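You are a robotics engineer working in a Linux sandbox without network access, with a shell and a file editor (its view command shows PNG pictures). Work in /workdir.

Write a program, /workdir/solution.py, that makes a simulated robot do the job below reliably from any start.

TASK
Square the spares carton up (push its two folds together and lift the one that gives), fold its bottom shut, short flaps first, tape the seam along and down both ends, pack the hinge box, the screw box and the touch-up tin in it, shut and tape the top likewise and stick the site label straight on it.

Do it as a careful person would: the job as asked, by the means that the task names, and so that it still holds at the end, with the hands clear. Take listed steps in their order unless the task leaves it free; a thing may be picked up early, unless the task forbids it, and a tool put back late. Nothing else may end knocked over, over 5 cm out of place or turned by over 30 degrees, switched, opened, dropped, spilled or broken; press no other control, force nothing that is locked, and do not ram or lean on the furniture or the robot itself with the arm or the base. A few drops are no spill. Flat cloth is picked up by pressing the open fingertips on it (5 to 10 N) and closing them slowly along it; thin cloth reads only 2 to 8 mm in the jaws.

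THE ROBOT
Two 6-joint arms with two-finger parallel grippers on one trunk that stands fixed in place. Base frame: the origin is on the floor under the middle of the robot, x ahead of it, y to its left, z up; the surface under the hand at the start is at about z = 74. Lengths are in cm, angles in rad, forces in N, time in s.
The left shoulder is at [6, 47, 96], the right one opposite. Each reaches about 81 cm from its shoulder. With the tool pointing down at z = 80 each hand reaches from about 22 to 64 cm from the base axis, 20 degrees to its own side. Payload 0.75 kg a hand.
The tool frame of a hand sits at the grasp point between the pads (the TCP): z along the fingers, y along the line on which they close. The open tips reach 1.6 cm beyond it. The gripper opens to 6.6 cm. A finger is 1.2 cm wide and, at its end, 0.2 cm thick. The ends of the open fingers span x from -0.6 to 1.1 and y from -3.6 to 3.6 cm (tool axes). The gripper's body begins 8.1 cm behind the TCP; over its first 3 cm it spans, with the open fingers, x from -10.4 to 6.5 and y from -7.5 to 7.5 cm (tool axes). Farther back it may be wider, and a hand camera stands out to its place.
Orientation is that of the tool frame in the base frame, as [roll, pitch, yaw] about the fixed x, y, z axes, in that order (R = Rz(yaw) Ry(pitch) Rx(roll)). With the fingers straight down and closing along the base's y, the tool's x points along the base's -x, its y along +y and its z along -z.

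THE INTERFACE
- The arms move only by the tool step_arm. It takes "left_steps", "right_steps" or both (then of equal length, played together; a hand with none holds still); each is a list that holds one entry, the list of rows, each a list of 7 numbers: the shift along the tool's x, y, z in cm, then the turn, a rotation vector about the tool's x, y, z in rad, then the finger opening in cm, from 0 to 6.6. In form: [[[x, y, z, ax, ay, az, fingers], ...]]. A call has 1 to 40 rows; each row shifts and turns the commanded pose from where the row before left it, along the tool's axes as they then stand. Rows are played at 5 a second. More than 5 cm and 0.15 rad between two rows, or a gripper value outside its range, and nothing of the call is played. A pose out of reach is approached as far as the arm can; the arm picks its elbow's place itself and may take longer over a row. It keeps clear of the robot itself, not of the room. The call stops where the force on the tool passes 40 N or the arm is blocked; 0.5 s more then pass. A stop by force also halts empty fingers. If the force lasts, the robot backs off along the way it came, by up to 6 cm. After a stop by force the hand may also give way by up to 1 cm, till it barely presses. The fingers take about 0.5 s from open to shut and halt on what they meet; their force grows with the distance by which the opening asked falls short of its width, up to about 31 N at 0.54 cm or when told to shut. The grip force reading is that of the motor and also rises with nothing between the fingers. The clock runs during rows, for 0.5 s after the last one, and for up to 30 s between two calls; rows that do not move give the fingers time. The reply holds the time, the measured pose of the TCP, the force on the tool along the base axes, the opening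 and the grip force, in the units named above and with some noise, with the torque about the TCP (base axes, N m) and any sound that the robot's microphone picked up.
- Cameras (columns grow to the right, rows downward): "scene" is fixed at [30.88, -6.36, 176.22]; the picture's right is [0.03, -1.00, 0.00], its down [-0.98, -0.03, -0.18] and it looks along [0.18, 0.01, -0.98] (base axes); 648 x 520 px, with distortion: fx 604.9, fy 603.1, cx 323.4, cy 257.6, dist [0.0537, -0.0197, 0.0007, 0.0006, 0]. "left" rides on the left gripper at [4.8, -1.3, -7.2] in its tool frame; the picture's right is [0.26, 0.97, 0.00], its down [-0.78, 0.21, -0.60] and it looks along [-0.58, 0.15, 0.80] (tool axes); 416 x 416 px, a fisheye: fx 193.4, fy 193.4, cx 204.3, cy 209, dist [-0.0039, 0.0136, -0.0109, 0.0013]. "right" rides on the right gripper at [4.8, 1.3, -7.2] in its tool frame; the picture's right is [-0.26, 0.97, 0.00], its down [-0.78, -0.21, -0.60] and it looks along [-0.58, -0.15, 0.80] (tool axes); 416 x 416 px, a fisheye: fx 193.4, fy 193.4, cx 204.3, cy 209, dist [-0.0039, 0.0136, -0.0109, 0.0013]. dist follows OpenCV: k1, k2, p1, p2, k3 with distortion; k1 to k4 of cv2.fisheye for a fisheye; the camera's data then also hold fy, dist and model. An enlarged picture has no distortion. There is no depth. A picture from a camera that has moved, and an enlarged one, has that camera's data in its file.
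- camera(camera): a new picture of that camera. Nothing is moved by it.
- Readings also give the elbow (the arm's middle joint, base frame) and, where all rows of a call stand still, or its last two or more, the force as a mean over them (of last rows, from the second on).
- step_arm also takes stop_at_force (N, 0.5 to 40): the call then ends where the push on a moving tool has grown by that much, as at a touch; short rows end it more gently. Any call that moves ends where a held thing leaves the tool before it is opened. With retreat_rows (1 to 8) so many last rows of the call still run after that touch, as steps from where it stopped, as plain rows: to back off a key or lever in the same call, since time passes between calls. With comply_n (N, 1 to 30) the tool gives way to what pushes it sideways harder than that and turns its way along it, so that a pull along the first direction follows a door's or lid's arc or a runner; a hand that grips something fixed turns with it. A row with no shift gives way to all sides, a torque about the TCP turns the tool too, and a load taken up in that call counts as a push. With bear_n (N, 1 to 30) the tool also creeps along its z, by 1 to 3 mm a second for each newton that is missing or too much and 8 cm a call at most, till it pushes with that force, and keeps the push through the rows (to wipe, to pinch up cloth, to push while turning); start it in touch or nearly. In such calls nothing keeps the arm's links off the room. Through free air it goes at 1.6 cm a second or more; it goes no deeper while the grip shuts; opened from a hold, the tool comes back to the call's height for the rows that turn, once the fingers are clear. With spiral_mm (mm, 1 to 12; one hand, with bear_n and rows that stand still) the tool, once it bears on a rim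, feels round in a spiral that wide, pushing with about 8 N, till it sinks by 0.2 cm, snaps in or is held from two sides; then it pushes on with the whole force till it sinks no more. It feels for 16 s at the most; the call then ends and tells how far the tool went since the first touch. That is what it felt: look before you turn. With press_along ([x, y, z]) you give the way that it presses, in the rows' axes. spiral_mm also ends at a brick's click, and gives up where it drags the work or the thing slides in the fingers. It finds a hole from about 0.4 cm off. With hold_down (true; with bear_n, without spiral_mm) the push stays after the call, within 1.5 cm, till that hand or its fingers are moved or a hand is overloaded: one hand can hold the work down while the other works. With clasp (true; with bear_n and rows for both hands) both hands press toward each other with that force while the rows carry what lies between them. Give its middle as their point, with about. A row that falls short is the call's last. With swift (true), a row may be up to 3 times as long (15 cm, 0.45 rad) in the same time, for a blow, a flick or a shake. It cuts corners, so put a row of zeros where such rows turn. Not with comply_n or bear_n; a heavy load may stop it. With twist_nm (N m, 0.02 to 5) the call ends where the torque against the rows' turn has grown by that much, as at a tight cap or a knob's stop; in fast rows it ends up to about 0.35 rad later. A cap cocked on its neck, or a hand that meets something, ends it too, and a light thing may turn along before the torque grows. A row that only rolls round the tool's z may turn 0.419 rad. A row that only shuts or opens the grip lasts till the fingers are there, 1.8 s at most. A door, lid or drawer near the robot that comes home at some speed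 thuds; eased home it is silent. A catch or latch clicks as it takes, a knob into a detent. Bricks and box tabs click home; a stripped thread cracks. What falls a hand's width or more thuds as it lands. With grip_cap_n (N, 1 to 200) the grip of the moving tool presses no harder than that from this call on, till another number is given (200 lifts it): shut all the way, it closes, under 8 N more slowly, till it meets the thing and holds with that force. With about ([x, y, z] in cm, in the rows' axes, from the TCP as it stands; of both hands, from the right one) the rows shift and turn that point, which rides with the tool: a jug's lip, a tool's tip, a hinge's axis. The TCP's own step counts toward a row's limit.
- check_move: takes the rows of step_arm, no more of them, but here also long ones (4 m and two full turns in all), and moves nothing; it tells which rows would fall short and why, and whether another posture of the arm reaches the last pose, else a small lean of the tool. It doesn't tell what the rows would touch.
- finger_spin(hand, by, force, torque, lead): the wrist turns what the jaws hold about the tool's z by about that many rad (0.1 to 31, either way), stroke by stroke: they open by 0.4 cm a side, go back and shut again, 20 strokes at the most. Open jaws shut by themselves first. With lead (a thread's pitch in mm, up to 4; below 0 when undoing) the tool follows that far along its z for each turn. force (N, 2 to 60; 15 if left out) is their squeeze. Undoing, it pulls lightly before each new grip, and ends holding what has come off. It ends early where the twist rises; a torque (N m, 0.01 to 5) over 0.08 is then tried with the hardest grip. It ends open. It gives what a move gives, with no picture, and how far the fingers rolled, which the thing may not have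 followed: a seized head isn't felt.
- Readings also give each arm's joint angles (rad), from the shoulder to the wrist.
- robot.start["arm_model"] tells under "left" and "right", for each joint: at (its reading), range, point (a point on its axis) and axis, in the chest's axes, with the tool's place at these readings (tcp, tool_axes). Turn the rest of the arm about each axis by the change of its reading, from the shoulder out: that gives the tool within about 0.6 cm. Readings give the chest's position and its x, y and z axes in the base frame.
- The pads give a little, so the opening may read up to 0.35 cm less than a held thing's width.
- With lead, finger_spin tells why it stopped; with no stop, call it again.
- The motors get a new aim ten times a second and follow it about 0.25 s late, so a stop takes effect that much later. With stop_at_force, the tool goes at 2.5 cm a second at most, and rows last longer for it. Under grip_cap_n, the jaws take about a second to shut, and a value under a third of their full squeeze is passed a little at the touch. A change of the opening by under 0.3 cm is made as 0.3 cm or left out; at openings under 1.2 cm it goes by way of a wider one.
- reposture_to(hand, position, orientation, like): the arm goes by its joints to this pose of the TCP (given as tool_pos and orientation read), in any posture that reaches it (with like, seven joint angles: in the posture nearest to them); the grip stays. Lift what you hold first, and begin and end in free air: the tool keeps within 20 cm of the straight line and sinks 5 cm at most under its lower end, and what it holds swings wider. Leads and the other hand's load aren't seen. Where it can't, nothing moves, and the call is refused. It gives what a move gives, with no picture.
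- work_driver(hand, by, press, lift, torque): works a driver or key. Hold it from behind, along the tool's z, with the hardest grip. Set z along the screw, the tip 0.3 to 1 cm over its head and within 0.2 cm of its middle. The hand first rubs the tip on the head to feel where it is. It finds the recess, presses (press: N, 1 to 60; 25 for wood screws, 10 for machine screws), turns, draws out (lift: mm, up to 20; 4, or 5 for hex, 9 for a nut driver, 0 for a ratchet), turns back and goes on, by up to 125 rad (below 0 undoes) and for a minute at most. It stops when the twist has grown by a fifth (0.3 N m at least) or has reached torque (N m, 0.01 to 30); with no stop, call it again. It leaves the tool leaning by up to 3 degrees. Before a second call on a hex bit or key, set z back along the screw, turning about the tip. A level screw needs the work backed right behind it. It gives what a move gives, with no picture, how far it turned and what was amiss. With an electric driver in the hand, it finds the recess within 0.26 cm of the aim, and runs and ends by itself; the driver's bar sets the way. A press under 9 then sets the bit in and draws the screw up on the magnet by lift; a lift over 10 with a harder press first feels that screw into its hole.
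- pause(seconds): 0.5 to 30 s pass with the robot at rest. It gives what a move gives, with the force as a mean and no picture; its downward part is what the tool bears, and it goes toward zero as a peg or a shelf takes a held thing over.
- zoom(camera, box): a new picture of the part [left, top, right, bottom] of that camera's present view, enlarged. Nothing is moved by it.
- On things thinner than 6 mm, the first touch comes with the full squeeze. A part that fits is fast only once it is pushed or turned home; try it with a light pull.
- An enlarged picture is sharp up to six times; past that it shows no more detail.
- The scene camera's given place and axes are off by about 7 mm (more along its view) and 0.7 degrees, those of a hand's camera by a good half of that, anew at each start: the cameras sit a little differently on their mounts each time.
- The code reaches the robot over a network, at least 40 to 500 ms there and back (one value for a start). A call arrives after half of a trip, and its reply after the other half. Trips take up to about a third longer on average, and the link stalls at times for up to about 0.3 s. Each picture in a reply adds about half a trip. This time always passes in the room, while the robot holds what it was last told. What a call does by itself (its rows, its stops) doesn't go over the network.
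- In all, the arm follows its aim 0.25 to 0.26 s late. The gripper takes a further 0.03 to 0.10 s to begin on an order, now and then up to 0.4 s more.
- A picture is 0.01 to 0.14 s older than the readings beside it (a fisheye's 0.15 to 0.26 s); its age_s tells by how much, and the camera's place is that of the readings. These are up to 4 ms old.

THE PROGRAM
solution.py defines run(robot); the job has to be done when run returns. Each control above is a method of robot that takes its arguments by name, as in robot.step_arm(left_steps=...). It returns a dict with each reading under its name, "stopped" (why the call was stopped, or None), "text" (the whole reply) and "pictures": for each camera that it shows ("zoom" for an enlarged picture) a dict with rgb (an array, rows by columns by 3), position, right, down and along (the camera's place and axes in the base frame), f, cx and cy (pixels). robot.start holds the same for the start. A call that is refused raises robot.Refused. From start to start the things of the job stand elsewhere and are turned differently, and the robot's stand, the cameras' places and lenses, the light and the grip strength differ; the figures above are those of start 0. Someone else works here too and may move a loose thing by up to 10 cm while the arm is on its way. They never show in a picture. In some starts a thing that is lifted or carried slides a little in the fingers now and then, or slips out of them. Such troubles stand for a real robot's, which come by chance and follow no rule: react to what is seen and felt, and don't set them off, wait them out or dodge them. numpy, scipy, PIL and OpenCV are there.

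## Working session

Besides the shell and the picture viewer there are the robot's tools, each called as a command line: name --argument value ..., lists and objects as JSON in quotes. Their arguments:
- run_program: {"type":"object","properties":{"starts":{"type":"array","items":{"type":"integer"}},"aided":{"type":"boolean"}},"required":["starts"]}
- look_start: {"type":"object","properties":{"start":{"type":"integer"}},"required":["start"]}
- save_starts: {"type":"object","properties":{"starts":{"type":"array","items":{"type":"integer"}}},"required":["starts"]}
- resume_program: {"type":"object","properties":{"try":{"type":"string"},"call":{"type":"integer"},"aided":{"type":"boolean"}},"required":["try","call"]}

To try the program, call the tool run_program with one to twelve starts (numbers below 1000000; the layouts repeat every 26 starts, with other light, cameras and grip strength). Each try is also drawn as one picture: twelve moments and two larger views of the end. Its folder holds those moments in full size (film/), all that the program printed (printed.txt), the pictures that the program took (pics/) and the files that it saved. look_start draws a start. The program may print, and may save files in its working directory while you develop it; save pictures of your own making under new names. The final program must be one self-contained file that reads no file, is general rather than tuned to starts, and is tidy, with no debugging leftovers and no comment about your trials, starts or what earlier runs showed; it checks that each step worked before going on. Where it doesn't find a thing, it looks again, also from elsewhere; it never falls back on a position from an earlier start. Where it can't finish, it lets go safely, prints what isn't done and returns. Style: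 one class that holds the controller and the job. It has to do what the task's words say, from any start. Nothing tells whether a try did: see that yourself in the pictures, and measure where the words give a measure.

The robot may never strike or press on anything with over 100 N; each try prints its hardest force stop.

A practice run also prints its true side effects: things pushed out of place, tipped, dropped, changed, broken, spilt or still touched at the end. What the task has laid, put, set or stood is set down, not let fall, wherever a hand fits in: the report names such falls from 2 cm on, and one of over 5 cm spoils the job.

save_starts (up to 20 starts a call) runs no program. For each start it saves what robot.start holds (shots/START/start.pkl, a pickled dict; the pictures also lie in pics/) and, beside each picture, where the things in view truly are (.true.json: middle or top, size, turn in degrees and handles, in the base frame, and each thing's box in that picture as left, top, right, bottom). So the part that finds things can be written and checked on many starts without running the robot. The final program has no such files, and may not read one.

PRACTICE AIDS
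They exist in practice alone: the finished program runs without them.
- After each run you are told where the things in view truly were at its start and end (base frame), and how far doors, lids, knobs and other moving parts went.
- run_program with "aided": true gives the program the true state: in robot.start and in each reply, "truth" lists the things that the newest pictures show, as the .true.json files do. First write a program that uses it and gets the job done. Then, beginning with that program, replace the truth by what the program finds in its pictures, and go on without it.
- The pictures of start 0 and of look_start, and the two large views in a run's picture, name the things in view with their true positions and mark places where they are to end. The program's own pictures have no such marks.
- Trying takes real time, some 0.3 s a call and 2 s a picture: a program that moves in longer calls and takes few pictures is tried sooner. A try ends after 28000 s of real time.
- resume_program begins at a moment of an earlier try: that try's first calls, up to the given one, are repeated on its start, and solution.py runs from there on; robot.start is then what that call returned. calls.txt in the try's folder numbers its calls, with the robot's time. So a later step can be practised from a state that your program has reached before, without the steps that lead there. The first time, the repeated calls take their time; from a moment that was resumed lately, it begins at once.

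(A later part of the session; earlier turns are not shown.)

View /tmp/a.png

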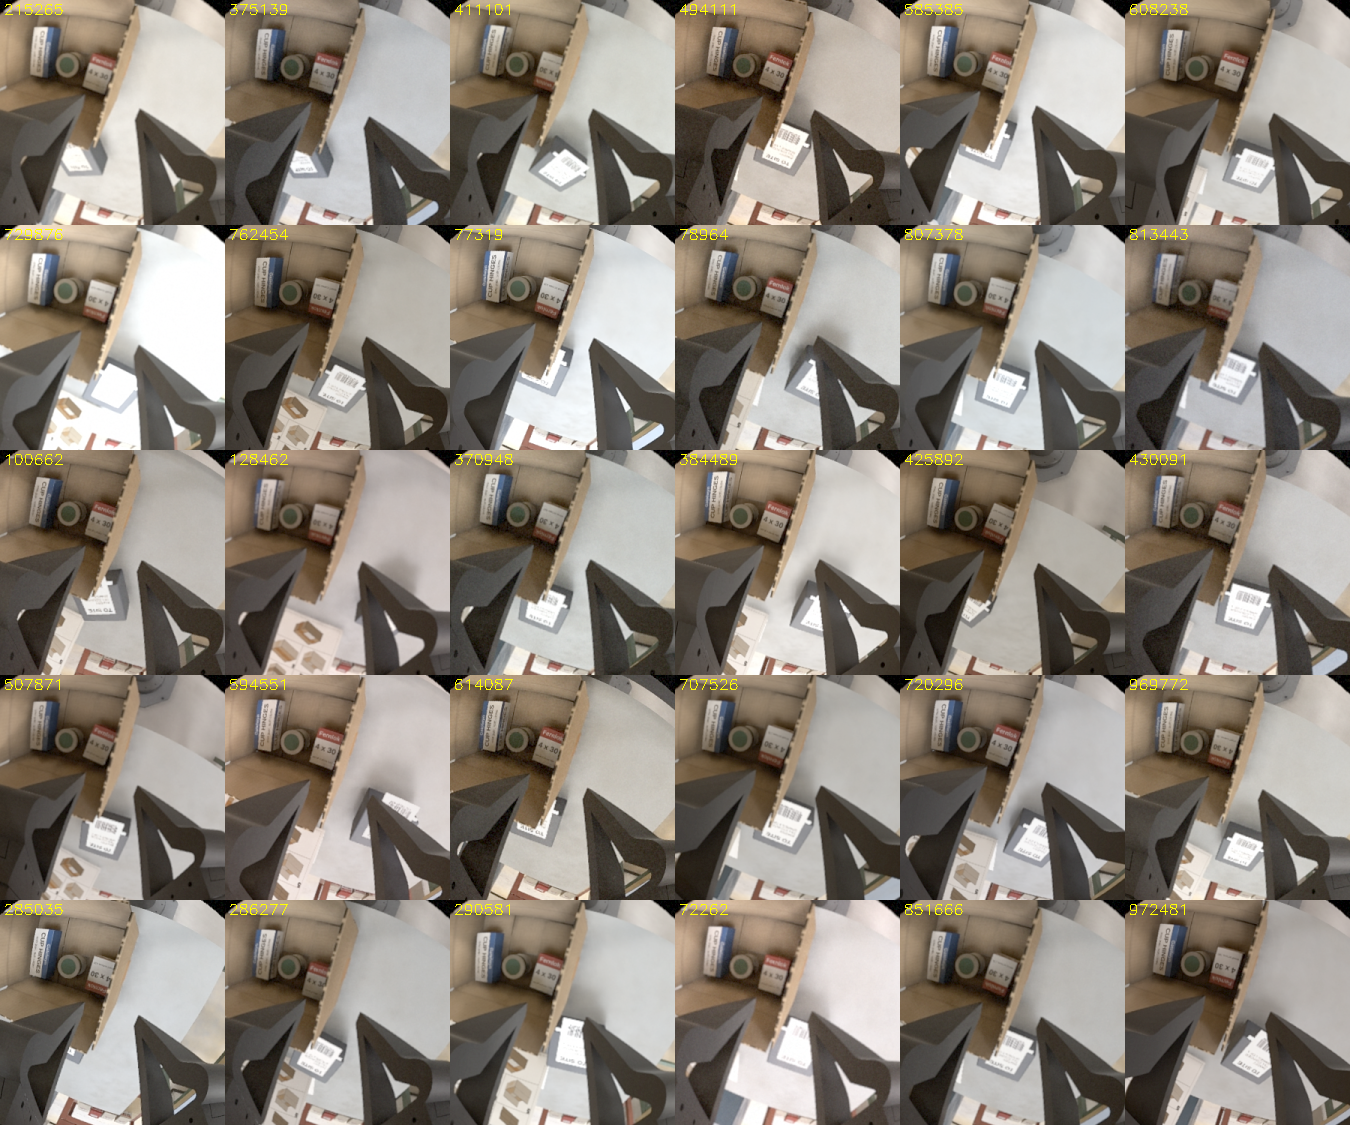

